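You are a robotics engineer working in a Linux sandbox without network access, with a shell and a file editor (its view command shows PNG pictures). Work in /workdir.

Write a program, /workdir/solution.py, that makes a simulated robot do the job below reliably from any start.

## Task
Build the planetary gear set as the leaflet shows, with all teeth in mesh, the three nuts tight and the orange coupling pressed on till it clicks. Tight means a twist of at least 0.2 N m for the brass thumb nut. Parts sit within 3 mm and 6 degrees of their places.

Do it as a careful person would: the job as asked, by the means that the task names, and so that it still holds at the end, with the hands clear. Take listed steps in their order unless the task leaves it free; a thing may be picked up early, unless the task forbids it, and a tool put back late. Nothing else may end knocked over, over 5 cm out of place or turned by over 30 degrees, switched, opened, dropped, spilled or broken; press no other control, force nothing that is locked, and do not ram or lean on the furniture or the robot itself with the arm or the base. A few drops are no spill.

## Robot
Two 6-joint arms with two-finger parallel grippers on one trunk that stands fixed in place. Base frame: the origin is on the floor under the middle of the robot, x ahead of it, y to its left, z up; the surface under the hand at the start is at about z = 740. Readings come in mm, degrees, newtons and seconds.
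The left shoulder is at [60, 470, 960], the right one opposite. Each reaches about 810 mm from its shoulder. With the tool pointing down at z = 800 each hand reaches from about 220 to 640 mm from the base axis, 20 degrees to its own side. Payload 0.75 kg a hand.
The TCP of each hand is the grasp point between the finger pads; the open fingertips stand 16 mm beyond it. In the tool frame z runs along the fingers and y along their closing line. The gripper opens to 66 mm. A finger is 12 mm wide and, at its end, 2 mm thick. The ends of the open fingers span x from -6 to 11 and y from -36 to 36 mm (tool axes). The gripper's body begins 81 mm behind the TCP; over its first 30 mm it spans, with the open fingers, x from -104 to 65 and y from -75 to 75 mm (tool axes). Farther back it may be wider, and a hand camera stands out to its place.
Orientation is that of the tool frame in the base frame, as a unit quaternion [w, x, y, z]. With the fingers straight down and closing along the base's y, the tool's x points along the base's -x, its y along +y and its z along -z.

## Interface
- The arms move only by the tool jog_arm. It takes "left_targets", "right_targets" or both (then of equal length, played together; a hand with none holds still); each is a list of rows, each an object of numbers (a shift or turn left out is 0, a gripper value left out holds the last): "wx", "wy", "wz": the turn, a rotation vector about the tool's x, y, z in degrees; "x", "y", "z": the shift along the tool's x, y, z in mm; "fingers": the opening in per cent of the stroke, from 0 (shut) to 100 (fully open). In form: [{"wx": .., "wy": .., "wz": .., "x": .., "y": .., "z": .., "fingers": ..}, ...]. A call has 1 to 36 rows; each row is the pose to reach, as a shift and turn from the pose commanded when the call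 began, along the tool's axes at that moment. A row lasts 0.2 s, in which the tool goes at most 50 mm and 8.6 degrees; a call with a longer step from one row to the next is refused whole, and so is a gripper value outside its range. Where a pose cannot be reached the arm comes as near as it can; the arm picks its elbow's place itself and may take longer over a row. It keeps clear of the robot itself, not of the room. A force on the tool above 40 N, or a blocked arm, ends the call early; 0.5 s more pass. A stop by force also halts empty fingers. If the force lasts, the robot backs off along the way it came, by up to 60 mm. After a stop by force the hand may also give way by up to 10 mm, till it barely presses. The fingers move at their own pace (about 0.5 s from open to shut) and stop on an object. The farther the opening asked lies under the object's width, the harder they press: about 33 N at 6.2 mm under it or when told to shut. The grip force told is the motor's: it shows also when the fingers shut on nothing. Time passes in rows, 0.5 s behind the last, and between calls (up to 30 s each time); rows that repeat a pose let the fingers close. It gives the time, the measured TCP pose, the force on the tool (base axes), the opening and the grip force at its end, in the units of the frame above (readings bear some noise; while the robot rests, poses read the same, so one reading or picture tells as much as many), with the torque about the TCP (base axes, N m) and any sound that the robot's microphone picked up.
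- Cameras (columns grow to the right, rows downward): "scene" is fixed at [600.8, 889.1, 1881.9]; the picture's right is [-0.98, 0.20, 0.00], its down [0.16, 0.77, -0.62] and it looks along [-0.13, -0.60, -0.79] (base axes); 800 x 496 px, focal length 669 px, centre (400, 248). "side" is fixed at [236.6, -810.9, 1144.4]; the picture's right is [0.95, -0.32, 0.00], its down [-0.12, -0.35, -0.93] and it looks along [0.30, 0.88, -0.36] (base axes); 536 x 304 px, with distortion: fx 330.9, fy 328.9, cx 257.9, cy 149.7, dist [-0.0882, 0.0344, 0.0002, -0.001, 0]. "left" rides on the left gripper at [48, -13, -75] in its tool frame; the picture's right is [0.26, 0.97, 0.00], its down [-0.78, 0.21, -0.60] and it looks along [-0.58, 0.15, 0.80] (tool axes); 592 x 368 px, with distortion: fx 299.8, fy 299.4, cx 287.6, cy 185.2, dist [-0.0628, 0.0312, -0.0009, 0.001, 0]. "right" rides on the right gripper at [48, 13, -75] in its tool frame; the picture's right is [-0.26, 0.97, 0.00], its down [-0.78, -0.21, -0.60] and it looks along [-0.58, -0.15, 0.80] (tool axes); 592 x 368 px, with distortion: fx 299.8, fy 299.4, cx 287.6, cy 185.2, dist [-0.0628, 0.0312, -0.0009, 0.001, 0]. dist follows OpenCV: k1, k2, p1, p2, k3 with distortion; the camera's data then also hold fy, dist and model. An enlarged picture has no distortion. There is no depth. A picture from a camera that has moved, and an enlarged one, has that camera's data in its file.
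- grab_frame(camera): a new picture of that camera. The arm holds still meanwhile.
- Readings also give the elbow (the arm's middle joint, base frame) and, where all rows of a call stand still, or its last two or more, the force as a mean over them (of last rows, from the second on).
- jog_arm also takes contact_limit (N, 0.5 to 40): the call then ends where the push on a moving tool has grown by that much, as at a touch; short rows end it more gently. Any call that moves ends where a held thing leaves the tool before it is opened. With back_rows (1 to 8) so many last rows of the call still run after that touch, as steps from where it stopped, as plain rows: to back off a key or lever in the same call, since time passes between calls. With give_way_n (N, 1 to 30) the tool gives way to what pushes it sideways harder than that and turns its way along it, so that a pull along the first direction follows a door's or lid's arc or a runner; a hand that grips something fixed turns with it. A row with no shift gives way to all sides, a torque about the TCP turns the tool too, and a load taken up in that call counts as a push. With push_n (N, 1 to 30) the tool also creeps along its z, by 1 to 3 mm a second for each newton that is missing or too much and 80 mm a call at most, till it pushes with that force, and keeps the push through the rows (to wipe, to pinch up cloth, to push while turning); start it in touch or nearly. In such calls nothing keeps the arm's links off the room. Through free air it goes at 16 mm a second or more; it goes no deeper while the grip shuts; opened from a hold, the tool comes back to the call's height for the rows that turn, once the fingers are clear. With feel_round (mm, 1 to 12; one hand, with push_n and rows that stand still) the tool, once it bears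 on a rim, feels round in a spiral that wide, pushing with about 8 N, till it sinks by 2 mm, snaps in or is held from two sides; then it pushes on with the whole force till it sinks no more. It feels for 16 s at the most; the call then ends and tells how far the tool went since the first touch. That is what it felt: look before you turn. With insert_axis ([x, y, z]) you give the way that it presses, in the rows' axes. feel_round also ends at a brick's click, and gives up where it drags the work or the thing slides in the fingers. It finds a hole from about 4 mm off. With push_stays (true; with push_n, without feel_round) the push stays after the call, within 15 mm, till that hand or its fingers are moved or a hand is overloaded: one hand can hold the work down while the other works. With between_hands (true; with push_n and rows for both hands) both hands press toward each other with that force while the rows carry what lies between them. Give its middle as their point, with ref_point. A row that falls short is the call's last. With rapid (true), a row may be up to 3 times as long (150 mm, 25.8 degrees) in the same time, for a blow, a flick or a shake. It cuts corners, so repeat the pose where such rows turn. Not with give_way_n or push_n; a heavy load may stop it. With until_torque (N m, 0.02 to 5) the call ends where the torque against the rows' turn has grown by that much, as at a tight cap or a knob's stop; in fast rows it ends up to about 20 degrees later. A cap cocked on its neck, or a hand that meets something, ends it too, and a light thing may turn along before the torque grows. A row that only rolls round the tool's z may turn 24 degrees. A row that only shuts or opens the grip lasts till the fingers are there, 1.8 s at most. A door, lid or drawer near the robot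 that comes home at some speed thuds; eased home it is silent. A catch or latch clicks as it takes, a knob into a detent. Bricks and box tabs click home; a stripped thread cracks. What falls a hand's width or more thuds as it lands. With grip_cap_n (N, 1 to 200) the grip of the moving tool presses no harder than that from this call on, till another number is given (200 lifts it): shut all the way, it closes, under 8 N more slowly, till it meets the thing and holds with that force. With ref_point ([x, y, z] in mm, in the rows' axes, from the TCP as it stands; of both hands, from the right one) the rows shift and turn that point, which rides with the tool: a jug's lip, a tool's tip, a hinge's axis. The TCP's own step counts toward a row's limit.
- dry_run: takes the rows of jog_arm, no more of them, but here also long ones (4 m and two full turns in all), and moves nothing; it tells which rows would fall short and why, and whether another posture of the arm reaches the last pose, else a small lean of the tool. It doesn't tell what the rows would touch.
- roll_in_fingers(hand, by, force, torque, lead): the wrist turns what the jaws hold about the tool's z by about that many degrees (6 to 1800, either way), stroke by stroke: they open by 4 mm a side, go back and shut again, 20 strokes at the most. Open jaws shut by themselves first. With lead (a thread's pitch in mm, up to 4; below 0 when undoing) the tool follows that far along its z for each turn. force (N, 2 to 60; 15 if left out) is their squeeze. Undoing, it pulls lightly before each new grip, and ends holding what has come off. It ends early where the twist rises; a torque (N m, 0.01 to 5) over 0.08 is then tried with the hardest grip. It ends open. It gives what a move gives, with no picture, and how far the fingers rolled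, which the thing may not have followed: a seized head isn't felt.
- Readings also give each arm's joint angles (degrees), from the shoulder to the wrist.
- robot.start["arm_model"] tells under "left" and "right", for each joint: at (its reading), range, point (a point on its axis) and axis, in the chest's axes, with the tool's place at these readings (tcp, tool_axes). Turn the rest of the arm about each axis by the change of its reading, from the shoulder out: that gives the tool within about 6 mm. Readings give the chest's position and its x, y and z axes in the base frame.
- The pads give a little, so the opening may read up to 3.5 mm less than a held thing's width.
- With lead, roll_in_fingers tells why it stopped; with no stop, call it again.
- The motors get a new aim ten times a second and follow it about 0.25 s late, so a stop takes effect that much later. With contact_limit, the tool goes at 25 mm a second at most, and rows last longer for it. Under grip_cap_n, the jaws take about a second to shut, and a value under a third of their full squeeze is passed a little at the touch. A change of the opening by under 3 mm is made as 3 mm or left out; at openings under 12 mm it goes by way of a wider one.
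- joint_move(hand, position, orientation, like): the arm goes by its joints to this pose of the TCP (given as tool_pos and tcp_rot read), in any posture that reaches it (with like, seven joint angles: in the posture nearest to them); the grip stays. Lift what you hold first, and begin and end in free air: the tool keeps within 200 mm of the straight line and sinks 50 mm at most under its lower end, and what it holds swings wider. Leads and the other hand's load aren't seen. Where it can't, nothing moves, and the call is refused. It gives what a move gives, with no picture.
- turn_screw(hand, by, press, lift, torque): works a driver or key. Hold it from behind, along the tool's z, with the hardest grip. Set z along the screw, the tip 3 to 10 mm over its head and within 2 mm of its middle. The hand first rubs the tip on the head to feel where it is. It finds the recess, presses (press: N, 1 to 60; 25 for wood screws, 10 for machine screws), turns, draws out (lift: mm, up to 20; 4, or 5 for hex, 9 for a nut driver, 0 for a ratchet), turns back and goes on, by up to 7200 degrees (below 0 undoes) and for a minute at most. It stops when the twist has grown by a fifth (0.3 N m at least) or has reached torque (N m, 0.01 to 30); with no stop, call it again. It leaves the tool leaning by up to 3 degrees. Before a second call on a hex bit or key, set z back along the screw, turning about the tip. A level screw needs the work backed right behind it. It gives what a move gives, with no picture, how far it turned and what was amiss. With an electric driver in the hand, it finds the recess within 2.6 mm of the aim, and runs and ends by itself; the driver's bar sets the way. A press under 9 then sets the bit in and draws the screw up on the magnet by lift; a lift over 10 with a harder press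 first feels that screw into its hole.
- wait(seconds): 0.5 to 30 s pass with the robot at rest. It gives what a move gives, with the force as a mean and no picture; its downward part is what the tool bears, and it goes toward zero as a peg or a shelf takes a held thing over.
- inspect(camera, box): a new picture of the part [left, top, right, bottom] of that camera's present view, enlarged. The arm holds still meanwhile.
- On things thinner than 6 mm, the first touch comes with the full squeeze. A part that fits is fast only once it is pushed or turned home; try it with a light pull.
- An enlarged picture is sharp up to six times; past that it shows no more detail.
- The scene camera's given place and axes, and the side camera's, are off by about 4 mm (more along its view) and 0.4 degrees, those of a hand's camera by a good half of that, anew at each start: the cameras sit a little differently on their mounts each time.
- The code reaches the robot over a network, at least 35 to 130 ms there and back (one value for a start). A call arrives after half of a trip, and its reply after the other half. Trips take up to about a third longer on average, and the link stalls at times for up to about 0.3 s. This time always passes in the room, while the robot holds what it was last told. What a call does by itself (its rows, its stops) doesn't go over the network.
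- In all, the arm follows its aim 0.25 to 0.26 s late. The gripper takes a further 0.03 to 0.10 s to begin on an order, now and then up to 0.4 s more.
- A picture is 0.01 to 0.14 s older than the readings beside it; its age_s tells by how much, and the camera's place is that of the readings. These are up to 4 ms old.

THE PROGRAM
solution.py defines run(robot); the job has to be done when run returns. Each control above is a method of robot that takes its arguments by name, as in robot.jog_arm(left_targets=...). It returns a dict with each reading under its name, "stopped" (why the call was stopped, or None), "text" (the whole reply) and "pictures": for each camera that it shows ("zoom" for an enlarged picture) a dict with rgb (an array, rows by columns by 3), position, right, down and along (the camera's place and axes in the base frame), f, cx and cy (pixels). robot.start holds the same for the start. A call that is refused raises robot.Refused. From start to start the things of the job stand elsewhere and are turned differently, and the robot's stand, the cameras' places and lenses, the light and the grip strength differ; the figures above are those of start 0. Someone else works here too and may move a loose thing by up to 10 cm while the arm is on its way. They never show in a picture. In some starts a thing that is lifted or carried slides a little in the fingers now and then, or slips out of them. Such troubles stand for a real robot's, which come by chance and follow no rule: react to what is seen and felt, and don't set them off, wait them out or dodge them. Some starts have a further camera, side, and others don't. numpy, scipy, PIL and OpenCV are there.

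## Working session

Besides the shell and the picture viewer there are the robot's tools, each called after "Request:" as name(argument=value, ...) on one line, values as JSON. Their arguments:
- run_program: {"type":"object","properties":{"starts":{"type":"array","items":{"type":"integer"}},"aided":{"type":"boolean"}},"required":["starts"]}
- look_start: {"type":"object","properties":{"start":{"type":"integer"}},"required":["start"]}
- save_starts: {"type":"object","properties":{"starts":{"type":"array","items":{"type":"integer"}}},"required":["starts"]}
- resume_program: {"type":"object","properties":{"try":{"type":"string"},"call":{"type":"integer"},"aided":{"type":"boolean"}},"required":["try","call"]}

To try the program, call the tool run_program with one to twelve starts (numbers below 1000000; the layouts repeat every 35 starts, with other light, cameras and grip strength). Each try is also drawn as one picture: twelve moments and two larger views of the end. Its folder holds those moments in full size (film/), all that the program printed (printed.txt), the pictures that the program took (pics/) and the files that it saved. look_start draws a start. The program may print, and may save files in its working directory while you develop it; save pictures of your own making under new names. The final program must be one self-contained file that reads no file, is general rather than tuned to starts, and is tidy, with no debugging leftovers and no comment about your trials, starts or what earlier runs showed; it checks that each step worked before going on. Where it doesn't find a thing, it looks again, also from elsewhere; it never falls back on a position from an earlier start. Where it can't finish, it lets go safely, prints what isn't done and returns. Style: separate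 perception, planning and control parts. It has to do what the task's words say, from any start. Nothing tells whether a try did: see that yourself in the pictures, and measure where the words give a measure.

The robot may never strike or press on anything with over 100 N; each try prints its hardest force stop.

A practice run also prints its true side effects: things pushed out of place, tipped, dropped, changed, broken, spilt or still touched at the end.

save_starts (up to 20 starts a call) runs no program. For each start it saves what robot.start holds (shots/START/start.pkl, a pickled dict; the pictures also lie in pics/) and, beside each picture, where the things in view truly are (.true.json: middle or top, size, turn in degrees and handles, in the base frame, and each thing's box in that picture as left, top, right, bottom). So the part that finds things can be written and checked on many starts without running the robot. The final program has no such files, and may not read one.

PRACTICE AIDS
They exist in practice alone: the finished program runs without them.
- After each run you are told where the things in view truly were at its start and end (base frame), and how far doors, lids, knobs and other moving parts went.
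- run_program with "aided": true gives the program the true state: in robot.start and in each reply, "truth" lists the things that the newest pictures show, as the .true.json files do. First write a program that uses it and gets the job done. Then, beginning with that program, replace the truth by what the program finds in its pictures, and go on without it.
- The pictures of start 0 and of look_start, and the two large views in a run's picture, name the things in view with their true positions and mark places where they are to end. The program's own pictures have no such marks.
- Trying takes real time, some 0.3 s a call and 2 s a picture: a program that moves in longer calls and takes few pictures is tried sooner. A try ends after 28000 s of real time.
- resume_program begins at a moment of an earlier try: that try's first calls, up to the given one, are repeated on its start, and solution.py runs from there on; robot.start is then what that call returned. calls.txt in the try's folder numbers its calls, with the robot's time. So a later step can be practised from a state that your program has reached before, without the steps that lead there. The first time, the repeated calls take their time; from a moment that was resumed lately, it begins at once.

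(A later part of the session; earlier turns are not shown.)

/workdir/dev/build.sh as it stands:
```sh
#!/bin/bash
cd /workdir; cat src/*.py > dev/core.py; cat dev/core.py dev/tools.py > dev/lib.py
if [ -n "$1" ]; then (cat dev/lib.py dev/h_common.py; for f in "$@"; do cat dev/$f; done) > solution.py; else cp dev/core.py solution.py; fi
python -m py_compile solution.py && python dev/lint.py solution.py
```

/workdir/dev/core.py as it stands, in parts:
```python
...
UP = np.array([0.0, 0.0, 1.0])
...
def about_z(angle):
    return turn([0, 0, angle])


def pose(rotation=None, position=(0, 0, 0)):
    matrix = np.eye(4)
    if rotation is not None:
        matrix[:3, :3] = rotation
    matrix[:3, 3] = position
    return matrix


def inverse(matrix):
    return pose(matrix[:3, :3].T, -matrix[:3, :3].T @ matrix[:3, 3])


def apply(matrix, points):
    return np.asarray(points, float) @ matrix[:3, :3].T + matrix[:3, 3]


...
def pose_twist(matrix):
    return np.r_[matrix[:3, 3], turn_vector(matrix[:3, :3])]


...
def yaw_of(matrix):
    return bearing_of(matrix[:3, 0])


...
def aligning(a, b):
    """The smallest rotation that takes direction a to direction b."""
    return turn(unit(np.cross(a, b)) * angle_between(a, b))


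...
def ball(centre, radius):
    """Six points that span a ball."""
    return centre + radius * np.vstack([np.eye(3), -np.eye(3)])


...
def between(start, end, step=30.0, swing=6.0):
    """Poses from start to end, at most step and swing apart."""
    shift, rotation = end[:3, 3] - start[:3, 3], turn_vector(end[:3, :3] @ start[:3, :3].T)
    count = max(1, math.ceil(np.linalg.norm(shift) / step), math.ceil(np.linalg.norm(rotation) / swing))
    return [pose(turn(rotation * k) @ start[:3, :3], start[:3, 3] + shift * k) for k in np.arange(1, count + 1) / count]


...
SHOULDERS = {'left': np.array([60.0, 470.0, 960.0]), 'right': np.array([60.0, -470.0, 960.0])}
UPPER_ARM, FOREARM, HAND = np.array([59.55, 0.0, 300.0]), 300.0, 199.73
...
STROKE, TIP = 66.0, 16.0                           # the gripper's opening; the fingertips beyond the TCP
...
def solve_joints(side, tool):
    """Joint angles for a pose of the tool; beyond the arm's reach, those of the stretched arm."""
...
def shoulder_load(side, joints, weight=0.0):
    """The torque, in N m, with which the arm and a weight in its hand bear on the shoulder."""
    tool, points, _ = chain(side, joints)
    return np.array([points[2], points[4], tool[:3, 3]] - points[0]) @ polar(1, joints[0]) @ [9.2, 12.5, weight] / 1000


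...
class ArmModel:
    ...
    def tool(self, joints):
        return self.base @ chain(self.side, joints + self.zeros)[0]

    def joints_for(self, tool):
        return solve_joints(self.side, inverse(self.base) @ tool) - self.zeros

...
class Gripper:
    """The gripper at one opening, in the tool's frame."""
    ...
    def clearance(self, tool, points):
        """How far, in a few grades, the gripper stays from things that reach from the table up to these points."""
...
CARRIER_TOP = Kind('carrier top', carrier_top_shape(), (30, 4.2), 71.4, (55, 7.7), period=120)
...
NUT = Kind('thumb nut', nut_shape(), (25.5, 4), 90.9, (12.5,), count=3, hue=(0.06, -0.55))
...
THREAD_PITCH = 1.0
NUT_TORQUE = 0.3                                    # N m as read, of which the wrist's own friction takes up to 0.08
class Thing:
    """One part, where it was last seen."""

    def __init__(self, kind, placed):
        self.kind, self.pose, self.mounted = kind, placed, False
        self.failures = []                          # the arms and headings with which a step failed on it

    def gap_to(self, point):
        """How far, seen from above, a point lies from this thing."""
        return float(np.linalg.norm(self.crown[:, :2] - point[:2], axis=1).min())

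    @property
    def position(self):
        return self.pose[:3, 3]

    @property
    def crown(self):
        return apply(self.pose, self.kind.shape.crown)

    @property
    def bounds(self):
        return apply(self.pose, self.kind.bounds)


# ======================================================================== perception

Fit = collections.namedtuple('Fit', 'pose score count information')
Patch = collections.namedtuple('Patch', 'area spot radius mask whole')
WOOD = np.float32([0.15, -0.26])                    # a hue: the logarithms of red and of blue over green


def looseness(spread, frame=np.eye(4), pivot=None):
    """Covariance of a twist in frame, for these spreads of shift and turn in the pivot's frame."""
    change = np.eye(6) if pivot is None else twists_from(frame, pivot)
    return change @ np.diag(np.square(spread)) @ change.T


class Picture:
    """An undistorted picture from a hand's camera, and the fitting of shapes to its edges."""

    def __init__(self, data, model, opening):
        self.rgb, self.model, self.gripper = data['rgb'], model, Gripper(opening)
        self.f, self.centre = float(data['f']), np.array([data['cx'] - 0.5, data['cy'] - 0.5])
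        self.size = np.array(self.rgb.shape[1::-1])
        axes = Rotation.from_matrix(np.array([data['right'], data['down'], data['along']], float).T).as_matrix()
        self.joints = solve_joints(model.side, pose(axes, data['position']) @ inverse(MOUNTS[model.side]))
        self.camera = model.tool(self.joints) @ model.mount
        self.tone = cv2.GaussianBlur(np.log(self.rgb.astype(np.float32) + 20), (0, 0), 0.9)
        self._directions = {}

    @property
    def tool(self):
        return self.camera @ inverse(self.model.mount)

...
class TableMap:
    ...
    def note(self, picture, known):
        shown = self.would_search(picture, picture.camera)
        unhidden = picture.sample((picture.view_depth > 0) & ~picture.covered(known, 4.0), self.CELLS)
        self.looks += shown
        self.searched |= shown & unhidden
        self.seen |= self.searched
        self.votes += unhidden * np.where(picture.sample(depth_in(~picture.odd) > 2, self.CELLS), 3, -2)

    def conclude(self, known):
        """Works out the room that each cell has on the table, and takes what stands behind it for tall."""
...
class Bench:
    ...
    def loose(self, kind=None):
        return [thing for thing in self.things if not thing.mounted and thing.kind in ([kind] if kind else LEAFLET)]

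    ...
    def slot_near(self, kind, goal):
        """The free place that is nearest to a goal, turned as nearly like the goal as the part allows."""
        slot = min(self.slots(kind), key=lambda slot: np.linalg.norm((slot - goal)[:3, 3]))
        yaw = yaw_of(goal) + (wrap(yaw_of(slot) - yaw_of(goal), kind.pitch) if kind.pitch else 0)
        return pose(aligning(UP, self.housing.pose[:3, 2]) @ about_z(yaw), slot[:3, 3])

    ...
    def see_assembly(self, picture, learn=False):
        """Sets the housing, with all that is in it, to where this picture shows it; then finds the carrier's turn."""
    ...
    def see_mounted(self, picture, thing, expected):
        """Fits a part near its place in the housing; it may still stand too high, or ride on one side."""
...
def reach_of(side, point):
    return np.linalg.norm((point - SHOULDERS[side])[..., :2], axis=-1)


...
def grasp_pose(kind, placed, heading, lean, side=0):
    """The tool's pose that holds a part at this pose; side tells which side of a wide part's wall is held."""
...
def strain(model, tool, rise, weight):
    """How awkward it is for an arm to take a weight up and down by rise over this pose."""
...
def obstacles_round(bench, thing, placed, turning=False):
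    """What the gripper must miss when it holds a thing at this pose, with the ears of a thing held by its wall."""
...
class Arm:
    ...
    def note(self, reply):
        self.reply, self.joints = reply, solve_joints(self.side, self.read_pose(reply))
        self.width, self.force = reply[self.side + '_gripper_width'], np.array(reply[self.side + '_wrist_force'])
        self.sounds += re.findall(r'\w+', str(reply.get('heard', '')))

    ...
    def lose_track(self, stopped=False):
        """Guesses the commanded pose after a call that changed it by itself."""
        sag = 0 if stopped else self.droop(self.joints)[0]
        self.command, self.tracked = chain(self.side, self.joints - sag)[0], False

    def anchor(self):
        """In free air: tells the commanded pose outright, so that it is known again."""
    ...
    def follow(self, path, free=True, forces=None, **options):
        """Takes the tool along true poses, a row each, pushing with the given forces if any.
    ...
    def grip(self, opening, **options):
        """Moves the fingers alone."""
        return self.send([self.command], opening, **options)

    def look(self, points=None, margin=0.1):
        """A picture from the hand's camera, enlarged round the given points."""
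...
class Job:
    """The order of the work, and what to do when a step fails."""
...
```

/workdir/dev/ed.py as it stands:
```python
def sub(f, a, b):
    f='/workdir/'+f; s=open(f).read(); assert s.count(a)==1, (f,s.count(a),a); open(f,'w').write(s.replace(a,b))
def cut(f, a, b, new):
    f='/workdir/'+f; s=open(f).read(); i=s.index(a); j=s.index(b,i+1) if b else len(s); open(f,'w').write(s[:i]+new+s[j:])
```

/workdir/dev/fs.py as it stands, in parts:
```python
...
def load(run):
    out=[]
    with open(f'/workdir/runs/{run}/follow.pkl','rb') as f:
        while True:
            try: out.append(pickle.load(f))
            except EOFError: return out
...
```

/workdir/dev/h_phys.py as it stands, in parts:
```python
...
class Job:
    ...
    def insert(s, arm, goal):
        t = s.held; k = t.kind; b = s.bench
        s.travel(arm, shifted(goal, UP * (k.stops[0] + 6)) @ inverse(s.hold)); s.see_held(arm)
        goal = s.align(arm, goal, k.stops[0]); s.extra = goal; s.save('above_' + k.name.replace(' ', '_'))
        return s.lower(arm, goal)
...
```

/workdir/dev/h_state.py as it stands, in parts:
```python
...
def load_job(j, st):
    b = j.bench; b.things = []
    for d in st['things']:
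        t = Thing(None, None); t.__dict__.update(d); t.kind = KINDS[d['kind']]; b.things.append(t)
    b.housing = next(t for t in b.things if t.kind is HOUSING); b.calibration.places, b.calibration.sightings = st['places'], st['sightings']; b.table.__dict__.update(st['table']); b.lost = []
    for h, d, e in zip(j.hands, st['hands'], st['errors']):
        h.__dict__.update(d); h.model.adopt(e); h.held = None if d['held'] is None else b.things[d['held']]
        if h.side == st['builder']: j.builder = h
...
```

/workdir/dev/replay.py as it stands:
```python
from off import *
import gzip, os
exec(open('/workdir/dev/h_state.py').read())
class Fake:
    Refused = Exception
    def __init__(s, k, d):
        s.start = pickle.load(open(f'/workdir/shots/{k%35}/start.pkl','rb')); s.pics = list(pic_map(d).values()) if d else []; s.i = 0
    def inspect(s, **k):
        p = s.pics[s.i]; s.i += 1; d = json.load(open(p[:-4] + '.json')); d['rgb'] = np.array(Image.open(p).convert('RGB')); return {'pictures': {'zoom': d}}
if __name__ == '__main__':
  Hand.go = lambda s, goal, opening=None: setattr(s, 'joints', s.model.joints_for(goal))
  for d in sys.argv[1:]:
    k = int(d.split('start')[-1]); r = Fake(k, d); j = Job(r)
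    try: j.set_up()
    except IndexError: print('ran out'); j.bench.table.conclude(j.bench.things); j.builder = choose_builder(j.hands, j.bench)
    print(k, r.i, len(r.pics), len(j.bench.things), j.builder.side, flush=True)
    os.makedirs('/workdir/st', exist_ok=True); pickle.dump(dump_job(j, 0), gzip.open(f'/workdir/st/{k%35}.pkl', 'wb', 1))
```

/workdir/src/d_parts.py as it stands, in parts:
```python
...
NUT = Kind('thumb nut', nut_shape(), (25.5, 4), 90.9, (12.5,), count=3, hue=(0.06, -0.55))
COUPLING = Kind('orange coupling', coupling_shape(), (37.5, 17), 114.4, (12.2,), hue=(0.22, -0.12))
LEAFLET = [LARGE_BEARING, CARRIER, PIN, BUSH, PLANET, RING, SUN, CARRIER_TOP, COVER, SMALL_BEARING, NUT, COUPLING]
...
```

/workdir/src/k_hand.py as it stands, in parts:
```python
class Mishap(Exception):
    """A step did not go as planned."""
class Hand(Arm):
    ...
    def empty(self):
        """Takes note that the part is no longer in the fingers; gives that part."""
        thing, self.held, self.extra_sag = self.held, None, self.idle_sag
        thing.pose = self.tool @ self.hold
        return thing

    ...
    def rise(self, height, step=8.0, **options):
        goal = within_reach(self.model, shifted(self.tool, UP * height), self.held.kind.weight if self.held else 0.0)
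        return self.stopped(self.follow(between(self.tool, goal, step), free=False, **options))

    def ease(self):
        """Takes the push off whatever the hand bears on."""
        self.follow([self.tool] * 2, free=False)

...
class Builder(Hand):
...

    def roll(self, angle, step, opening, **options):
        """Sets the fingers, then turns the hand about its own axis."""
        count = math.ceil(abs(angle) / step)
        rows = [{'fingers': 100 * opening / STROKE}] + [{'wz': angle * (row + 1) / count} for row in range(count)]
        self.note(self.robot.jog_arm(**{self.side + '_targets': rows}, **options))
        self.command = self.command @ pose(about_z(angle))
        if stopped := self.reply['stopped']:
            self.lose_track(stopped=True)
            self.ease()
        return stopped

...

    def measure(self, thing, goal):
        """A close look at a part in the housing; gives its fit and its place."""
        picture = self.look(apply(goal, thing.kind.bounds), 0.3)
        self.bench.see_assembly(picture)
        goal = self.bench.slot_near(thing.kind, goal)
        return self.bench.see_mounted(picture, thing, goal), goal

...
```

```bash
cd /workdir; cat > /tmp/e1.py <<'EOF'
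import sys; sys.path.insert(0, '/workdir/dev')
from ed import *
cut('src/k_hand.py', "    def roll(self, angle", "    def measure(self", '''    @property
    def wrist_angle(self):
        return solve_joints(self.side, self.command)[5]

    @property
    def twist(self):
        return self.reply[self.side + '_torque'][2]

    def roll(self, angle, step, opening, **options):
        """Sets the fingers, then turns the hand about its own axis."""
        count = math.ceil(abs(angle) / step)
        rows = [{'fingers': 100 * opening / STROKE}] + [{'wz': angle * (row + 1) / count} for row in range(count)]
        self.note(self.robot.jog_arm(**{self.side + '_targets': rows}, **options))
        self.command = self.command @ pose(about_z(angle))
        if stopped := self.reply['stopped']:
            self.lose_track(stopped=True)
            self.ease()
        if self.width < NUT.grip[0] - 4.5:
            raise Mishap('the fingers slid off the nut')
        return stopped

    def take_new_hold(self, nut, goal):
        """Lets go of the nut, turns back and centres the fingers on it; gives its height over its seat."""
        self.roll(-158 - self.wrist_angle, 23.9, 34)
        self.bench.see_assembly(self.look())
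        goal = self.bench.slot_near(NUT, goal)
        fit = self.bench.see_mounted(self.look(apply(goal, ball(UP * 12, 22))), nut, goal)
        offset = pose_twist(inverse(goal) @ fit.pose)
        if fit.score < 0.6 or np.linalg.norm(offset[:2]) > 2.5:
            raise Mishap('the nut is not on its stud')
        nut.pose = fit.pose
        middle = (goal[:3, 3] + UP * offset[2] + nut.position) / 2 + UP * (NUT.grip[1] + TIP - 0.5)
        for least in (1.8, 2.0, 2.3):
            if np.linalg.norm((self.tool[:3, 3] - middle) * [1, 1, 0.8]) > least:
                self.follow(between(self.tool, pose(aligning(self.tool[:3, 2], -UP) @ self.tool[:3, :3], middle), 1.5))
        return offset[2]

    def run_down(self, nut, goal, height):
        """Spins the nut with a light grip till it is nearly down."""
        heights = []
        while not heights or height > 1.9 and (len(heights) < 4 or heights[-4] - height > 0.6):
            if height > 1.9:
                self.roll(min(158 - self.wrist_angle, (height - 1.3) * 360 / THREAD_PITCH), 23.9, 22.5)
            height = self.take_new_hold(nut, goal)
            heights.append(height)
        if height > 3:
            raise Mishap('the nut does not run down its stud')

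    def comes_tight(self):
        """Turns the nut slowly with a firm grip, and in small steps once it resists; tells whether it has come tight."""
        while (room := 137 - self.wrist_angle) > 10:
            if self.roll(min(room, 150), 4.5, 0, until_torque=0.13) or self.twist > 0.15:
                most = 0.0
                for step in range(10):
                    self.roll(2.5, 3, 0)
                    most = max(most, self.twist)
                    if most > 0.15 and step == 9 or most > NUT_TORQUE + 0.06 or most > max(NUT_TORQUE, self.twist + 0.08):
                        return most > NUT_TORQUE
                    if step == 3 and most <= 0.15:
                        break
        return False

    def tighten(self, goal):
        """Screws the nut in the fingers down, and draws the hand off it."""
        height, nut = self.height(goal), self.empty()
        try:
            self.ease()
            self.run_down(nut, goal, height)
            for _ in range(6):
                if self.comes_tight():
                    return
                self.take_new_hold(nut, goal)
            raise Mishap('the nut does not come tight')
        finally:
            if self.width > NUT.grip[0] - 4.5:
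                self.grip(34)
            self.rise(45, 6)
            self.anchor()
            self.roll(-self.wrist_angle, 23.9, STROKE)

''')
EOF
python /tmp/e1.py; for s in 59 60 61 62 63 64 65 66 67 68 69 77; do l=$((s%35)); f=$(ls runs/046_start$s/ck/* | head -1); cp $f st/$l.pkl; done; ls st | wc -l; grep -n "Fake" -A12 dev/replay.py | head -40; for s in 60 63 64 66 68 77; do W=100 dev/seg 046_start$s 'coupling' 'MOUNT|heard|!!|seated|sink' | tail -5| tr '\n' '|'; echo; done
```

```text
35
4:class Fake:
5-    Refused = Exception
6-    def __init__(s, k, d):
7-        s.start = pickle.load(open(f'/workdir/shots/{k%35}/start.pkl','rb')); s.pics = list(pic_map(d).values()) if d else []; s.i = 0
8-    def inspect(s, **k):
9-        p = s.pics[s.i]; s.i += 1; d = json.load(open(p[:-4] + '.json')); d['rgb'] = np.array(Image.open(p).convert('RGB')); return {'pictures': {'zoom': d}}
10-if __name__ == '__main__':
11-  Hand.go = lambda s, goal, opening=None: setattr(s, 'joints', s.model.joints_for(goal))
12-  for d in sys.argv[1:]:
13:    k = int(d.split('start')[-1]); r = Fake(k, d); j = Job(r)
14-    try: j.set_up()
15-    except IndexError: print('ran out'); j.bench.table.conclude(j.bench.things); j.builder = choose_builder(j.hands, j.bench)
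16-    print(k, r.i, len(r.pics), len(j.bench.things), j.builder.side, flush=True)
17-    os.makedirs('/workdir/st', exist_ok=True); pickle.dump(dump_job(j, 0), gzip.open(f'/workdir/st/{k%35}.pkl', 'wb', 1))
881 MOUNT right orange coupling (388 -481) cost 0.0 head -2 lean 0 -> (425 -127)|892 sink 5.2 [-0.4 0.2 7.8 -0. 0.1 0.1] F [0.1 0.4 7.8]|894 !! heard snap|900 seated 0.86 n103 [-0.5 0.4 1.7 -0.2 0.4 0.]|
1057 MOUNT right orange coupling (383 -446) cost 0.0 head 4 lean 0 -> (434 -128)|1072 sink 5.2 [-0.1 0. 7.8 -0. 0. 0.1] F [1.5 1.1 7.7]|1074 !! heard snap|1080 seated 0.77 n103 [-0.7 -0.1 0.8 0.2 0.1 -0.]|
984 MOUNT left orange coupling (321 -20) cost 0.0 head -62 lean 0 -> (459 163)|998 sink 5.2 [-1.2 0. 8.4 0. 0. 0.] F [0.1 -0.2 7.7]|1001 !! heard snap|1007 seated 0.82 n103 [0.1 1.1 1.8 0.1 -0.1 -0.]|
1009 MOUNT left orange coupling (319 -20) cost 0.0 head -62 lean 0 -> (394 130)|1025 sink 5.2 [-0.7 -0.7 7.2 -0.3 -0.1 -0.1] F [0.7 -0.7 7.2]|1027 !! heard snap|1033 seated 0.84 n102 [-0. 0.9 0.8 0.1 -0. 0.]|
907 MOUNT left orange coupling (291 32) cost 0.0 head -62 lean 0 -> (457 181)|926 sink 5.2 [0.8 -1.2 10.7 -0.5 0.2 0.2] F [-4.8 2.4 7.6]|929 sink 5.2 [0.5 1.1 7.3 0.5 -0.1 -0.1] F [4.1 -2. 0.3]|932 !! heard snap|938 seated 0.81 n103 [0.2 1.5 1.5 0.4 -0.2 -0.2]|
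922 MOUNT left orange coupling (319 -20) cost 0.0 head -62 lean 0 -> (466 161)|940 sink 5.2 [-0.2 0.1 7.5 -0. -0. 0.] F [1.9 -2.7 6.8]|942 !! heard snap|948 seated 0.81 n102 [0. 0.6 1.4 0.6 -0.2 -0.]|
```

```bash
cd /workdir; python - <<'EOF'
import sys; sys.path.insert(0, '/workdir/dev')
from ed import *
sub('src/d_parts.py', "(37.5, 17), 114.4, (12.2,)", "(37.5, 17), 115.6, (11,)")
EOF
dev/build.sh; cd dev; export OMP_NUM_THREADS=1; (python plansim.py 27 7 20 21 22 23 24 25 > /tmp/ps1.txt 2>&1 &) ; python plansim.py 32 26 28 29 30 31 33 > /tmp/ps2.txt 2>&1; sleep 45; cat /tmp/ps1.txt /tmp/ps2.txt | cut -c1-420; cd ..; dev/lg 046_start62 0 2000 | grep -E 'SETUP|DRAG|CARRY|MOUNT|BLOCKED|MISHAP|pulled' | cut -c1-110
```

```text
27 left FAIL there is no room to move the planet pin 37s 591 l:carry-bush(540>440 c0.4 l0) l:carry-gear(425>371 c0.5 l0) l:carry-larg(491>454 c0.6 l0) l:carry-sun(477>311 c0.8 l0) l:carry-nut(527>371 c1.2 l0) l:carry-pin(613>522 c2.2 l6) l:carry-nut(617>470 c2.8 l12) l:DRAG-hous(671>487 c10.5 l18) l:larg(454 c4.0 l0) l:carr(723 c13.6 l50)
7 left OK 55s 1512 l:carry-larg(422>394 c0.2 l0) l:DRAG-hous(558>508 c7.6 l0) l:larg(394 c4.0 l0) l:bush(636 c2.6 l18) !jump2 !jump2 r:carry-cove(472>345 c3.5 l0) r:DRAG-ring(639>480 c19.9 l6) l:carry-nut(515>427 c0.2 l0) r:carry-ring(480>492 c10.9 l0) l:ring(564 c7.3 l24) r:carry-top(543>511 c6.7 l18) r:carry-cove(345>492 c5.7 l0) l:cove(564 c2.7 l18) r:carry-smal(531>544 c7.0 l0) l:smal(561 c4.0 l0) r:carry-coup(58
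20 left OK 37s 1430 l:carry-gear(373>311 c0.2 l0) l:carry-nut(477>416 c1.3 l6) l:DRAG-hous(533>483 c4.1 l0) l:larg(443 c4.3 l0) l:carr(614 c3.3 l18) r:carry-cove(514>440 c3.9 l0) l:DRAG-ring(694>531 c13.7 l30) l:ring(531 c3.9 l18) r:carry-top(549>496 c3.4 l0) r:carry-cove(440>528 c4.9 l6) r:carry-smal(421>496 c7.0 l0) l:smal(550 c4.0 l0) r:carry-coup(362>496 c3.0 l0)
Traceback (most recent call last):
  File "/workdir/dev/plansim.py", line 44, in <module>
    try: j.build(); end = 'OK'
         ~~~~~~~^^
  File "/workdir/dev/lib.py", line 2275, in build
    self.attempt(self.advance, kind)
    ~~~~~~~~~~~~^^^^^^^^^^^^^^^^^^^^
  File "/workdir/dev/lib.py", line 2256, in attempt
    return step(*arguments)
  File "/workdir/dev/lib.py", line 2227, in advance
    self.search(kind)
    ~~~~~~~~~~~^^^^^^
  File "/workdir/dev/lib.py", line 2175, in search
    self.survey(hand, distance, 2, [kind])
    ~~~~~~~~~~~^^^^^^^^^^^^^^^^^^^^^^^^^^^
  File "/workdir/dev/lib.py", line 2135, in survey
    views = [(view, table.would_search(wide, view @ hand.model.mount) & share) for view in survey_views(hand.model, distance)]
                    ~~~~~~~~~~~~~~~~~~^^^^^^^^^^^^^^^^^^^^^^^^^^^^^^^
  File "/workdir/dev/lib.py", line 934, in would_search
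    return ((picture.sample(picture.view_depth, self.CELLS, camera) * distance / picture.f > 28)
             ^^^^^^^^^^^^^^
AttributeError: 'NoneType' object has no attribute 'sample'
32 right FAIL there is no room to move the gear housing 5s 33 r:carry-cove(463>433 c0.6 l0)
26 right OK 42s 1754 r:carry-cove(360>304 c0.8 l0) r:carry-ring(509>455 c1.5 l0) r:DRAG-hous(619>492 c7.3 l0) l:carry-larg(508>461 c7.3 l0) r:larg(587 c4.3 l0) l:carry-carr(713>636 c13.8 l42) !jump5 l:carry-pin(391>565 c3.2 l0) l:carry-pin(658>565 c6.2 l24) !jump2 r:bush(666 c3.5 l24) l:carry-bush(440>474 c3.3 l0) l:carry-bush(481>474 c3.5 l0) l:carry-gear(393>470 c3.3 l0) l:carry-gear(364>470 c3.4 l0) l:carry-gear(6
28 right OK 45s 1735 r:carry-cove(403>444 c0.9 l0) r:carry-ring(541>291 c6.7 l6) r:DRAG-hous(648>493 c9.2 l12) l:carry-larg(421>524 c7.0 l0) r:larg(506 c4.0 l0) l:carry-carr(622>592 c7.4 l18) r:bush(721 c9.6 l46) l:carry-bush(432>555 c3.3 l0) l:carry-bush(352>555 c3.3 l0) l:carry-gear(451>546 c3.3 l0) l:carry-gear(385>546 c3.3 l0) l:carry-gear(310>546 c3.7 l0) r:smal(365 c4.3 l0) l:carry-nut(489>550 c3.3 l0) l:carry-
29 left OK 60s 1497 l:carry-nut(390>386 c0.3 l0) l:DRAG-hous(559>500 c5.7 l0) l:larg(371 c4.0 l0) r:carry-smal(467>524 c1.1 l0) r:DRAG-ring(600>474 c18.1 l0) l:carry-smal(506>554 c0.4 l0) r:carry-cove(499>454 c3.9 l0) r:carry-ring(474>528 c9.3 l12) l:ring(528 c3.5 l12) r:carry-top(263>520 c4.0 l0) r:carry-cove(454>537 c4.4 l6) l:smal(554 c5.2 l0) l:carry-nut(342>550 c6.7 l6) r:carry-coup(349>520 c3.0 l0)
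30 left OK 88s 1652 l:carry-pin(488>456 c0.3 l0) l:carry-sun(457>347 c0.3 l0) l:carry-pin(497>403 c0.4 l0) l:carry-gear(441>371 c0.7 l0) l:carry-bush(484>331 c1.0 l0) l:carry-nut(534>482 c1.2 l0) l:carry-nut(612>551 c2.1 l6) l:DRAG-hous(646>477 c8.9 l0) l:larg(545 c4.0 l0) r:carry-nut(487>572 c3.0 l0) r:carry-ring(533>484 c16.4 l12) l:ring(573 c9.9 l30) r:carry-top(439>488 c3.5 l0) r:carry-cove(339>484 c6.0 l0) l:cov
Traceback (most recent call last):
  File "/workdir/dev/plansim.py", line 44, in <module>
    try: j.build(); end = 'OK'
         ~~~~~~~^^
  File "/workdir/dev/lib.py", line 2275, in build
    self.attempt(self.advance, kind)
    ~~~~~~~~~~~~^^^^^^^^^^^^^^^^^^^^
  File "/workdir/dev/lib.py", line 2256, in attempt
    return step(*arguments)
  File "/workdir/dev/lib.py", line 2227, in advance
    self.search(kind)
    ~~~~~~~~~~~^^^^^^
  File "/workdir/dev/lib.py", line 2175, in search
    self.survey(hand, distance, 2, [kind])
    ~~~~~~~~~~~^^^^^^^^^^^^^^^^^^^^^^^^^^^
  File "/workdir/dev/lib.py", line 2135, in survey
    views = [(view, table.would_search(wide, view @ hand.model.mount) & share) for view in survey_views(hand.model, distance)]
                    ~~~~~~~~~~~~~~~~~~^^^^^^^^^^^^^^^^^^^^^^^^^^^^^^^
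  File "/workdir/dev/lib.py", line 934, in would_search
    return ((picture.sample(picture.view_depth, self.CELLS, camera) * distance / picture.f > 28)
             ^^^^^^^^^^^^^^
AttributeError: 'NoneType' object has no attribute 'sample'
 91 123.8 SETUP left missing [] 23
 91 123.8 BLOCKED drag left gear housing (530 -9) cost 31.5 head 14 lean 18 -> (428 151) ['large bearing', 'br
 91 123.8 CARRY left bronze bush (525 195) cost 0.4 head -31 lean 0 -> (480 340)
 107 160.2 BLOCKED drag left gear housing (530 -9) cost 28.5 head 14 lean 18 -> (428 151) ['large bearing', 'p
 107 160.2 CARRY left planet gear (368 177) cost 0.5 head -44 lean 0 -> (420 380)
 109 169.3 !! MISHAP the planet gear is not where it was
 115 172.8 BLOCKED drag left gear housing (530 -9) cost 28.5 head 14 lean 18 -> (428 151) ['large bearing', 'p
 115 172.8 CARRY left planet gear (393 234) cost 0.4 head -35 lean 0 -> (420 380)
 130 200.8 BLOCKED drag left gear housing (530 -9) cost 25.5 head 14 lean 18 -> (428 151) ['large bearing', 'p
 130 200.8 CARRY left large bearing (450 172) cost 0.6 head -37 lean 0 -> (500 420)
 145 226.0 BLOCKED drag left gear housing (530 -9) cost 22.5 head 14 lean 18 -> (428 151) ['planet pin', 'sun 
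 145 226.0 CARRY left sun gear shaft (374 111) cost 0.8 head -49 lean 0 -> (370 440)
 159 252.8 BLOCKED drag left gear housing (530 -9) cost 19.5 head 14 lean 18 -> (428 151) ['planet pin', 'thum
 159 252.8 CARRY left thumb nut (368 42) cost 1.2 head -39 lean 0 -> (440 470)
 173 279.7 BLOCKED drag left gear housing (530 -9) cost 16.5 head 14 lean 18 -> (428 151) ['planet pin', 'thum
 173 279.7 CARRY left planet pin (567 125) cost 2.0 head -49 lean 6 -> (530 360)
 187 306.1 BLOCKED drag left gear housing (530 -9) cost 13.5 head 14 lean 18 -> (428 151) ['thumb nut']
 187 306.1 CARRY left thumb nut (414 -36) cost 2.8 head -55 lean 12 -> (560 470)
 201 333.1 DRAG left gear housing (530 -9) cost 10.5 head 14 lean 18 -> (428 151) side 1
 255 396.8 pulled [-101.9 160.3 0.] (426 141)
 259 404.2 MOUNT left large bearing (500 421) cost 4.0 head -6 lean 0 -> (423 142)
 285 438.1 MOUNT left planet carrier (771 335) cost 13.5 head 4 lean 50 -> (423 142)
 315 480.7 MOUNT left planet pin (533 359) cost 0.0 head -13 lean 0 -> (448 125)
 340 508.9 MOUNT left planet pin (354 376) cost 0.1 head -18 lean 0 -> (396 129)
 361 534.4 BLOCKED mount left planet pin (675 89) cost 11.3 head -32 lean 42 -> (426 172) ['planet pin']
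```

```bash
cd /workdir; python - <<'EOF'
import cv2, numpy as np
a = cv2.imread('v/p27.png'); b = cv2.imread('v/p32.png'); c = cv2.imread('v/p9.png'); print(a.shape)
cv2.imwrite('v/t.png', np.vstack([a, b, c]))
EOF
```

```text
(292, 1168, 3)
```

View /workdir/v/t.png

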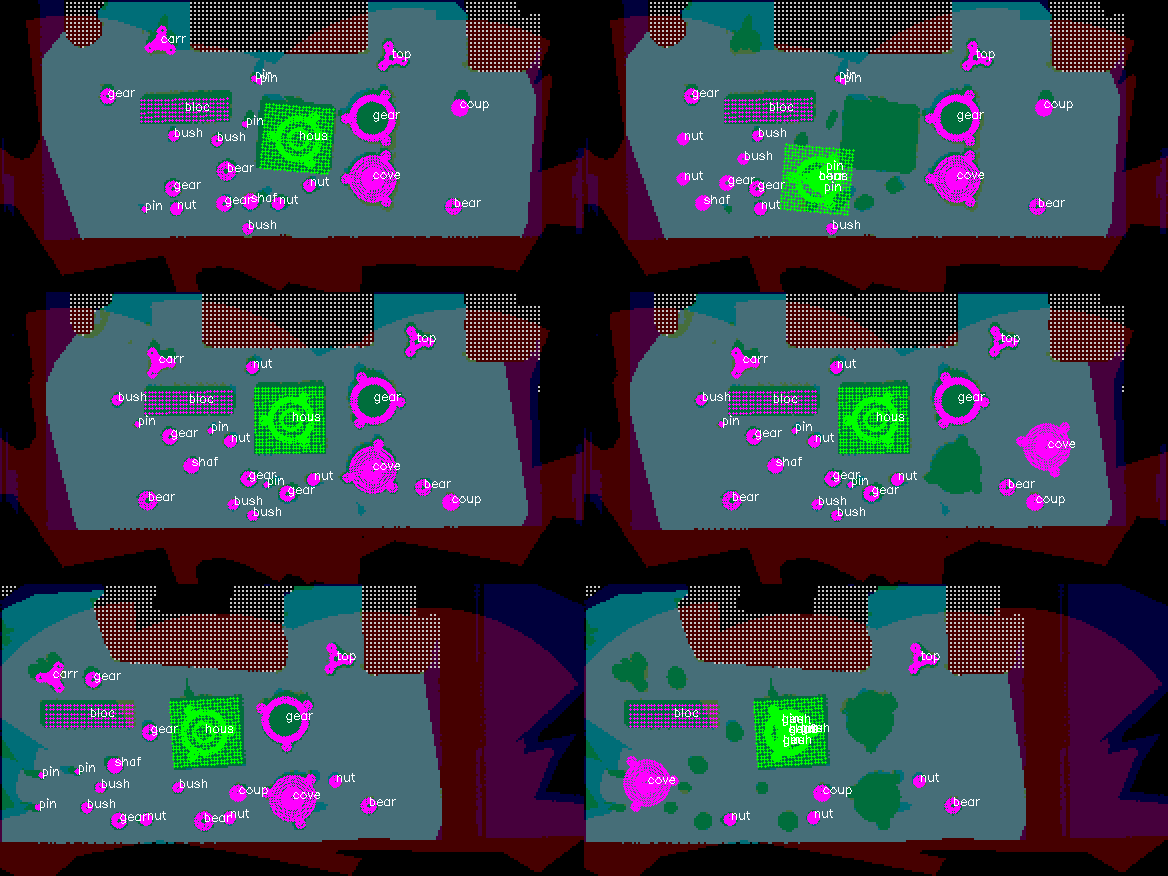

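```bash
cd /workdir; W=150 dev/lg 046_start62 0 92 | grep -E 'identify \((6[6-9]|70)[0-9] (8|9|7|10)[0-9]\)'; W=150 dev/lg 046_start69 0 500 | grep -E 'identify \(5[3-8][0-9] (3[4-9]|4[0-2])[0-9]\)|SETUP|SEARCH|block' | head -24; cat dev/pp.py | head -20
```

```text
 33 42.2 identify (688 100) a499 r22 planet pin [-0.15, 0.26] | planet pin 0.78 n77 thumb nut 0.22 n80 bronze bush 0.21 n99 0.7s
 91 123.8 identify (669 82) a119 r11 planet pin [-0.14, 0.25] | planet pin 0.74 n77 bronze bush 0.19 n98 sun gear shaft 0.18 n125 1.2s
 20 43.4 identify (544 323) a12767 r160 parts block [-0.53, 0.52] | parts block 0.88 n86 carrier top 0.20 n181 planet carrier 0.20 n229 3.9s
 105 155.2 SEARCH planet pin
 123 176.3 identify (794 616) a12614 r92 None | ring gear 0.37 n162 sun gear shaft 0.24 n129 parts block 0.23 n50 1.3s
 221 331.2 SETUP left missing ['planet pin'] 21
 293 469.6 !! STOP stopped in row 2 (left hand): the arm was blocked; the commanded pose is now the measured one
 301 478.3 !! STOP stopped in row 2 (left hand): the arm was blocked; the commanded pose is now the measured one
 310 487.7 !! STOP stopped in row 2 (left hand): the arm was blocked; the commanded pose is now the measured one
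 318 496.4 !! STOP stopped in row 2 (left hand): the arm was blocked; the commanded pose is now the measured one
 407 622.8 SEARCH planet pin
"""pp.py cols scale run:call ... -> v/t.png ; raw pictures of these calls"""
import sys, glob, cv2, numpy as np
def pic_file(run, call):
    L = [l.split() for l in open(f'/workdir/runs/{run}/calls.txt')]
    calls = [int(l[0]) for l in L if l[-1] == 'inspect']
    fs = sorted(glob.glob(f'/workdir/runs/{run}/pics/*zoom.png'), key=lambda f: int(f.split('/')[-1].split('_')[0]))
    calls = calls[len(calls) - len(fs):]
    return fs[max(i for i, c in enumerate(calls) if c <= call)]
if __name__ == '__main__':
    cols, sc = int(sys.argv[1]), float(sys.argv[2]); ims = []
    for a in sys.argv[3:]:
        run, call = a.split(':'); dbg = call.startswith('d'); call = int(call.lstrip('d'))
        f = sorted(glob.glob(f'/workdir/runs/{run}/d/{call:04d}_*'))[0] if dbg else pic_file(run, call)
        im = cv2.resize(cv2.imread(f), (int(592 * sc), int(368 * sc)), interpolation=cv2.INTER_CUBIC if sc > 1 else cv2.INTER_AREA)
        cv2.putText(im, a[4:], (4, im.shape[0] - 6), 0, 0.45, (0, 0, 255), 1); ims.append(im)
    ims += [ims[0] * 0] * (-len(ims) % cols)
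    cv2.imwrite('/workdir/v/t.png', np.vstack([np.hstack(ims[i:i + cols]) for i in range(0, len(ims), cols)]))
```

```bash
cd /workdir; python dev/pp.py 2 1 046_start62:d33 046_start62:d91 046_start69:19 046_start69:d20; python - <<'EOF'
import pickle,gzip
for t in pickle.load(gzip.open('/workdir/st/27.pkl'))['things']:
    if 'pin' in t['kind']: print(t['pose'][:3,3].round(1))
EOF
dev/lg 046_start69 14 24
```

```text
[680.5 101.5 739.9]
[566.5 124.5 739.9]
[354.4 376.  739.9]
[674.8  89.3 739.8]
 14 31.9 housing fit 0.77 n297 (490 94) -87
 16 37.0 housing fit 0.82 n265 (490 94) -87
 20 43.4 identify (544 323) a12767 r160 parts block [-0.53, 0.52] | parts block 0.88 n86 carrier top 0.20 n181 planet carrier 0.20 n229
 21 43.4 identify (223 485) a11875 r165 None | carrier top 0.20 n183 housing cover 0.17 n205 planet carrier 0.11 n230 3.1s
 22 43.4 identify (359 -12) a1470 r84 None | planet carrier 0.37 n96 carrier top 0.30 n95 housing cover 0.21 n129 0.5s
 23 43.4 identify (229 317) a1360 r93 None | carrier top 0.10 n186 planet carrier 0.09 n234 housing cover 0.08 n180 1.6s
 24 43.4 identify (320 197) a1333 r32 large bearing [-0.13, 0.24] | large bearing 0.86 n183 orange coupling 0.52 n105 bronze bush 0.46 
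```

View /workdir/v/t.png

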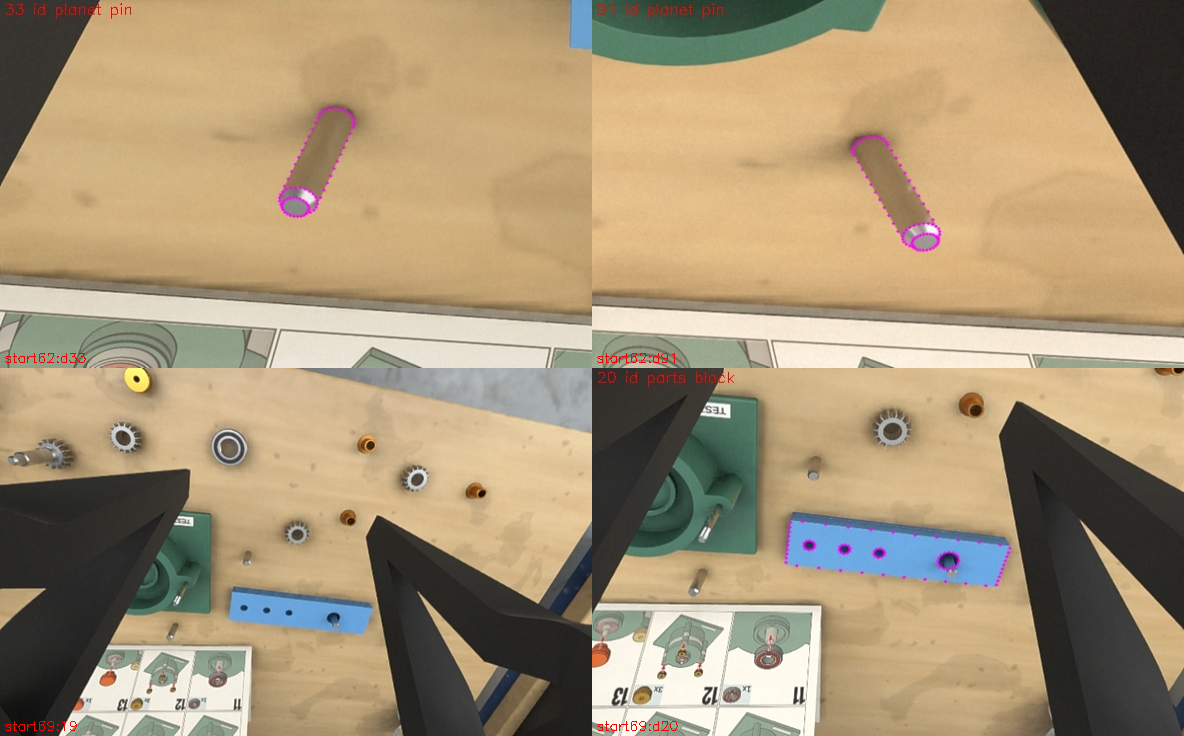

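```bash
cd /workdir/dev; cat > t8.py <<'EOF'
from replay import *
mn = []
for k in range(35):
    st = pickle.load(gzip.open(f'/workdir/st/{k}.pkl')); T = st['things']
    d = min(np.linalg.norm((a['pose'] - b['pose'])[:2, 3]) for a in T for b in T if a is not b and a['kind'] == b['kind'])
    mn.append((k, len(T), round(d)))
print([m for m in mn if m[1] != 22 or m[2] < 60])
j = Job(Fake(9, None)); load_job(j, pickle.load(gzip.open('/workdir/st/9.pkl'))); b = j.bench; b.table.conclude(b.things)
t = b.loose(CARRIER_TOP)[0]; h = j.hands[1]; print(t.position, reach_of('right', t.position))
for x in json.load(open('/workdir/shots/9/pics/000_scene.true.json')) if os.path.exists('/workdir/shots/9/pics/000_scene.true.json') else []: pass
obs = obstacles_round(b, t, t.pose); c = b.table.clutter; c = c[(np.linalg.norm(c[:, :2] - t.position[:2], axis=1) < 150) & (c[:, 1] < t.position[1] - 30)]; print(c[:, 0].min(), c[:, 1].max())
for lean in (42, 46, 50, 54, 58, 62):
    print(lean, [(hd, round(float(strain(h.model, grasp_pose(t.kind, t.pose, hd, lean), 20, .8)), 1), Gripper(42).clearance(grasp_pose(t.kind, t.pose, hd, lean), obs), Gripper(42).clearance(grasp_pose(t.kind, t.pose, hd, lean), np.zeros((0, 3)))) for hd in range(-12, 60, 8)])
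EOF
python t8.py; ls ../shots/9 ../shots/9/pics; python - <<'EOF'
import json,glob
f=glob.glob('/workdir/shots/9/pics/*scene*.true.json')[0]
d=json.load(open(f)); 
for x in (d if isinstance(d,list) else d['things']): 
    if any(k in x['name'] for k in ('bin','top','mug','leaf','box')): print({k:v for k,v in x.items() if k!='box'})
EOF
```

```text
[(1, 22, 53), (4, 22, 58), (10, 22, 34), (11, 22, 59), (13, 22, 43), (16, 22, 44), (17, 22, 59), (19, 21, 59), (21, 23, 15), (26, 22, 48), (27, 23, 13), (28, 24, 13), (31, 21, 50), (32, 22, 56), (33, 22, 56), (34, 21, 96)]
[ 689.65 -103.83  739.94] 728.3767806623755
650.0 -170.0
42 [(-12, inf, 7.0, 7.0), (-4, inf, 4.0, 7.0), (4, inf, 0.0, 7.0), (12, inf, 0.0, 7.0), (20, inf, 0.0, 7.0), (28, inf, 0.0, 7.0), (36, inf, 0.0, 7.0), (44, inf, 0.0, 7.0), (52, inf, 0.0, 7.0)]
46 [(-12, inf, 7.0, 7.0), (-4, inf, 7.0, 7.0), (4, inf, 2.0, 7.0), (12, inf, 0.0, 7.0), (20, inf, 0.0, 7.0), (28, 0.7, 0.0, 7.0), (36, 0.7, 0.0, 7.0), (44, inf, 0.0, 7.0), (52, inf, 0.0, 7.0)]
50 [(-12, inf, 4.0, 4.0), (-4, inf, 4.0, 4.0), (4, inf, 4.0, 4.0), (12, inf, 0.0, 4.0), (20, 1.3, 0.0, 4.0), (28, 1.4, 0.0, 4.0), (36, 1.4, 0.0, 4.0), (44, 1.1, 0.0, 4.0), (52, inf, 0.0, 4.0)]
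54 [(-12, inf, 0.0, 0.0), (-4, inf, 0.0, 0.0), (4, inf, 0.0, 0.0), (12, inf, 0.0, 0.0), (20, 2.2, 0.0, 0.0), (28, inf, 0.0, 0.0), (36, 2.2, 0.0, 0.0), (44, 1.9, 0.0, 0.0), (52, inf, 0.0, 0.0)]
58 [(-12, inf, 0.0, 0.0), (-4, inf, 0.0, 0.0), (4, inf, 0.0, 0.0), (12, 2.4, 0.0, 0.0), (20, 3.4, 0.0, 0.0), (28, inf, 0.0, 0.0), (36, inf, 0.0, 0.0), (44, 2.8, 0.0, 0.0), (52, inf, 0.0, 0.0)]
62 [(-12, inf, 0.0, 0.0), (-4, inf, 0.0, 0.0), (4, inf, 0.0, 0.0), (12, 3.1, 0.0, 0.0), (20, 4.6, 0.0, 0.0), (28, inf, 0.0, 0.0), (36, inf, 0.0, 0.0), (44, 3.7, 0.0, 0.0), (52, inf, 0.0, 0.0)]
../shots/9:
pics
start.pkl

../shots/9/pics:
000_left.json
000_left.png
000_left.true.json
000_right.json
000_right.png
000_right.true.json
000_scene.json
000_scene.png
000_scene.true.json
000_side.json
000_side.png
000_side.true.json
{'name': 'carrier top', 'centre': [677.0, -108.0, 745.0], 'size': [64.0, 71.0, 10.0], 'yaw': 144.0, 'tilt': 0, 'foot_top_z': [740.0, 749.0]}
```

```bash
cd /workdir; python - <<'EOF'
import cv2, numpy as np, json, glob
a = cv2.imread('shots/9/pics/000_scene.png'); b = cv2.imread('shots/9/pics/000_side.png')
a = cv2.resize(a[90:330, 230:560], None, fx=2, fy=2, interpolation=cv2.INTER_CUBIC); b = cv2.resize(b, None, fx=480/304, fy=480/304, interpolation=cv2.INTER_CUBIC)[:, 200:760]
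cv2.imwrite('v/t.png', np.hstack([a, b[:480]]))
seen = {}
for f in glob.glob('shots/*/pics/*.true.json'):
    d = json.load(open(f))
    for x in (d if isinstance(d, list) else d['things']): seen.setdefault(x['name'].rstrip('0123456789 '), x['size'])
print(seen)
EOF
```

```text
{'gear housing': [168.0, 160.0, 101.0], 'large bearing': [42.0, 42.0, 12.0], 'planet carrier': [65.0, 72.0, 44.0], 'planet pin': [10.0, 10.0, 33.0], 'bronze bush': [22.0, 22.0, 17.0], 'planet gear': [33.0, 34.0, 15.0], 'ring gear': [132.0, 134.0, 18.0], 'sun gear shaft': [33.0, 34.0, 71.0], 'carrier top': [64.0, 71.0, 10.0], 'housing cover': [132.0, 134.0, 32.0]}
```

View /workdir/v/t.png

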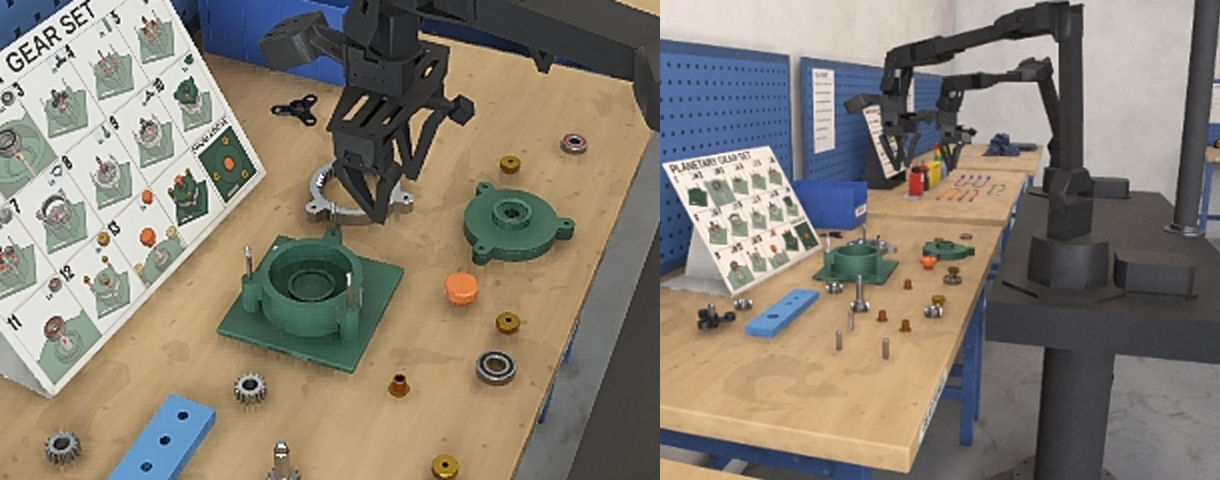

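```bash
cd /workdir/dev; cat > t8.py <<'EOF'
from replay import *
np.set_printoptions(precision=1, suppress=True, linewidth=200)
j = Job(Fake(9, None)); load_job(j, pickle.load(gzip.open('/workdir/st/9.pkl'))); b = j.bench; b.table.conclude(b.things)
t = b.loose(CARRIER_TOP)[0]; h = j.hands[1]; print(h.model.errors, yaw_of(t.pose))
for lean in (46, 50, 52):
    for hd in (0, 4, 8, 12, 16, 20):
        T = grasp_pose(t.kind, t.pose, hd, lean); q = h.model.joints_for(T)
        print(lean, hd, q, '%.1f' % shoulder_load('right', q, .8), 'span %.0f' % np.linalg.norm(apply(inverse(h.model.base), T[:3, 3] - T[:3, 2] * HAND) - SHOULDERS['right']))
EOF
python t8.py
```

```text
[-1.  -0.8 -0.3 -0.   0.   0.   0.1  0.2 -0.3  1.3 -2.3 -2.1 -0.1 -0.1  0.  -0.1 -0.1 -0.1] 25.047316759915038
46 0 [ 37.3  84.2  11.5 -35.8  52.7  53.8] 10.9 span 607
46 4 [ 36.4  77.   26.2 -37.   43.9  54.4] 10.9 span 601
46 8 [ 35.6  73.9  32.6 -35.8  38.5  51.3] 10.8 span 596
46 12 [ 34.6  71.8  36.8 -33.2  34.1  46.4] 10.7 span 591
46 16 [ 33.7  70.4  39.8 -29.1  30.4  39.8] 10.7 span 588
46 20 [ 32.7  69.4  41.9 -23.3  27.4  31.3] 10.6 span 585
50 0 [ 37.9  77.5  27.3 -46.5  44.   65.8] 10.8 span 600
50 4 [ 37.   74.   34.6 -47.2  38.   64.9] 10.7 span 594
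50 8 [ 36.   71.6  39.5 -46.6  32.9  62.2] 10.7 span 588
50 12 [ 35.   69.9  43.  -44.7  28.3  58. ] 10.6 span 583
50 16 [ 34.   68.7  45.7 -41.   24.2  51.7] 10.5 span 579
50 20 [ 32.9  67.8  47.5 -34.6  20.7  42.6] 10.5 span 576
52 0 [ 38.1  76.3  31.  -51.6  41.7  71.1] 10.8 span 597
52 4 [ 37.2  73.2  37.5 -52.7  36.   70.5] 10.7 span 590
52 8 [ 36.3  71.   42.  -52.9  30.9  68.5] 10.6 span 585
52 12 [ 35.2  69.3  45.4 -51.9  26.2  65.1] 10.5 span 580
52 16 [ 34.1  68.1  48.  -49.1  21.8  59.8] 10.5 span 575
52 20 [ 33.   67.3  49.8 -43.2  17.9  51.3] 10.4 span 572
```

```bash
cd /workdir; python - <<'EOF'
import pickle
s = pickle.load(open('shots/9/start.pkl','rb'))
m = s['arm_model']['right']
print(m.keys() if isinstance(m, dict) else type(m))
for j in (m['joints'] if 'joints' in m else []): print(j)
EOF
python - <<'EOF'
import pickle, glob, numpy as np
best = []
for f in glob.glob('/workdir/runs/04[06]_*/follow.pkl'):
    with open(f, 'rb') as fh:
        while True:
            try: d = pickle.load(fh)
            except EOFError: break
            best.append((d['got'][1], d['goal'][1], d['cmd'][1], f[14:25], d['n']))
for b in sorted(best)[-6:]: print(np.round(b[:3], 1), b[3:])
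EOF
```

```text
dict_keys(['at', 'range', 'point', 'axis', 'slides', 'tcp', 'tool_axes'])
[66.6 66.6 66.2] ('046_start61', 328)
[66.7 66.6 66.2] ('046_start61', 329)
[66.8 66.6 66.2] ('046_start61', 821)
[67.7 67.7 66.8] ('046_start68', 531)
[67.8 67.7 65.9] ('046_start68', 532)
[68.4 68.2 67.9] ('046_start63', 458)
```

```bash
cd /workdir; python - <<'EOF'
import pickle, numpy as np, sys
sys.path.insert(0, 'dev')
from lib import *
s = pickle.load(open('shots/9/start.pkl','rb'))
m = s['arm_model']['right']
print(m['at'], m['range']); print(np.round(m['axis'], 2).tolist())
w, x, y, z = s['right_tcp_rot']; print(solve_joints('right', pose(Rotation.from_quat([x, y, z, w]).as_matrix(), s['right_tool_pos'])).round(1), s['right_joint angles'])
EOF
```

```text
[55.09, 31.16, 0.0, 63.28, 0.05, 86.5, 54.72] [[-175.0, 175.0], [-104.0, 70.0], [0.0, 0.0], [2.0, 178.0], [-175.0, 175.0], [-105.0, 126.0], [-175.0, 175.0]]
[[0.0, 0.0, 1.0], [-0.82, 0.57, 0.0], [0.0, 0.0, 0.0], [-0.82, 0.57, 0.0], [0.57, 0.82, -0.08], [-0.82, 0.57, 0.0], [-0.01, -0.01, -1.0]]
[55.1 31.1 63.4 -0.  86.4 54.8] [55.1, 31.2, 0.0, 63.3, 0.1, 86.5, 54.7]
```

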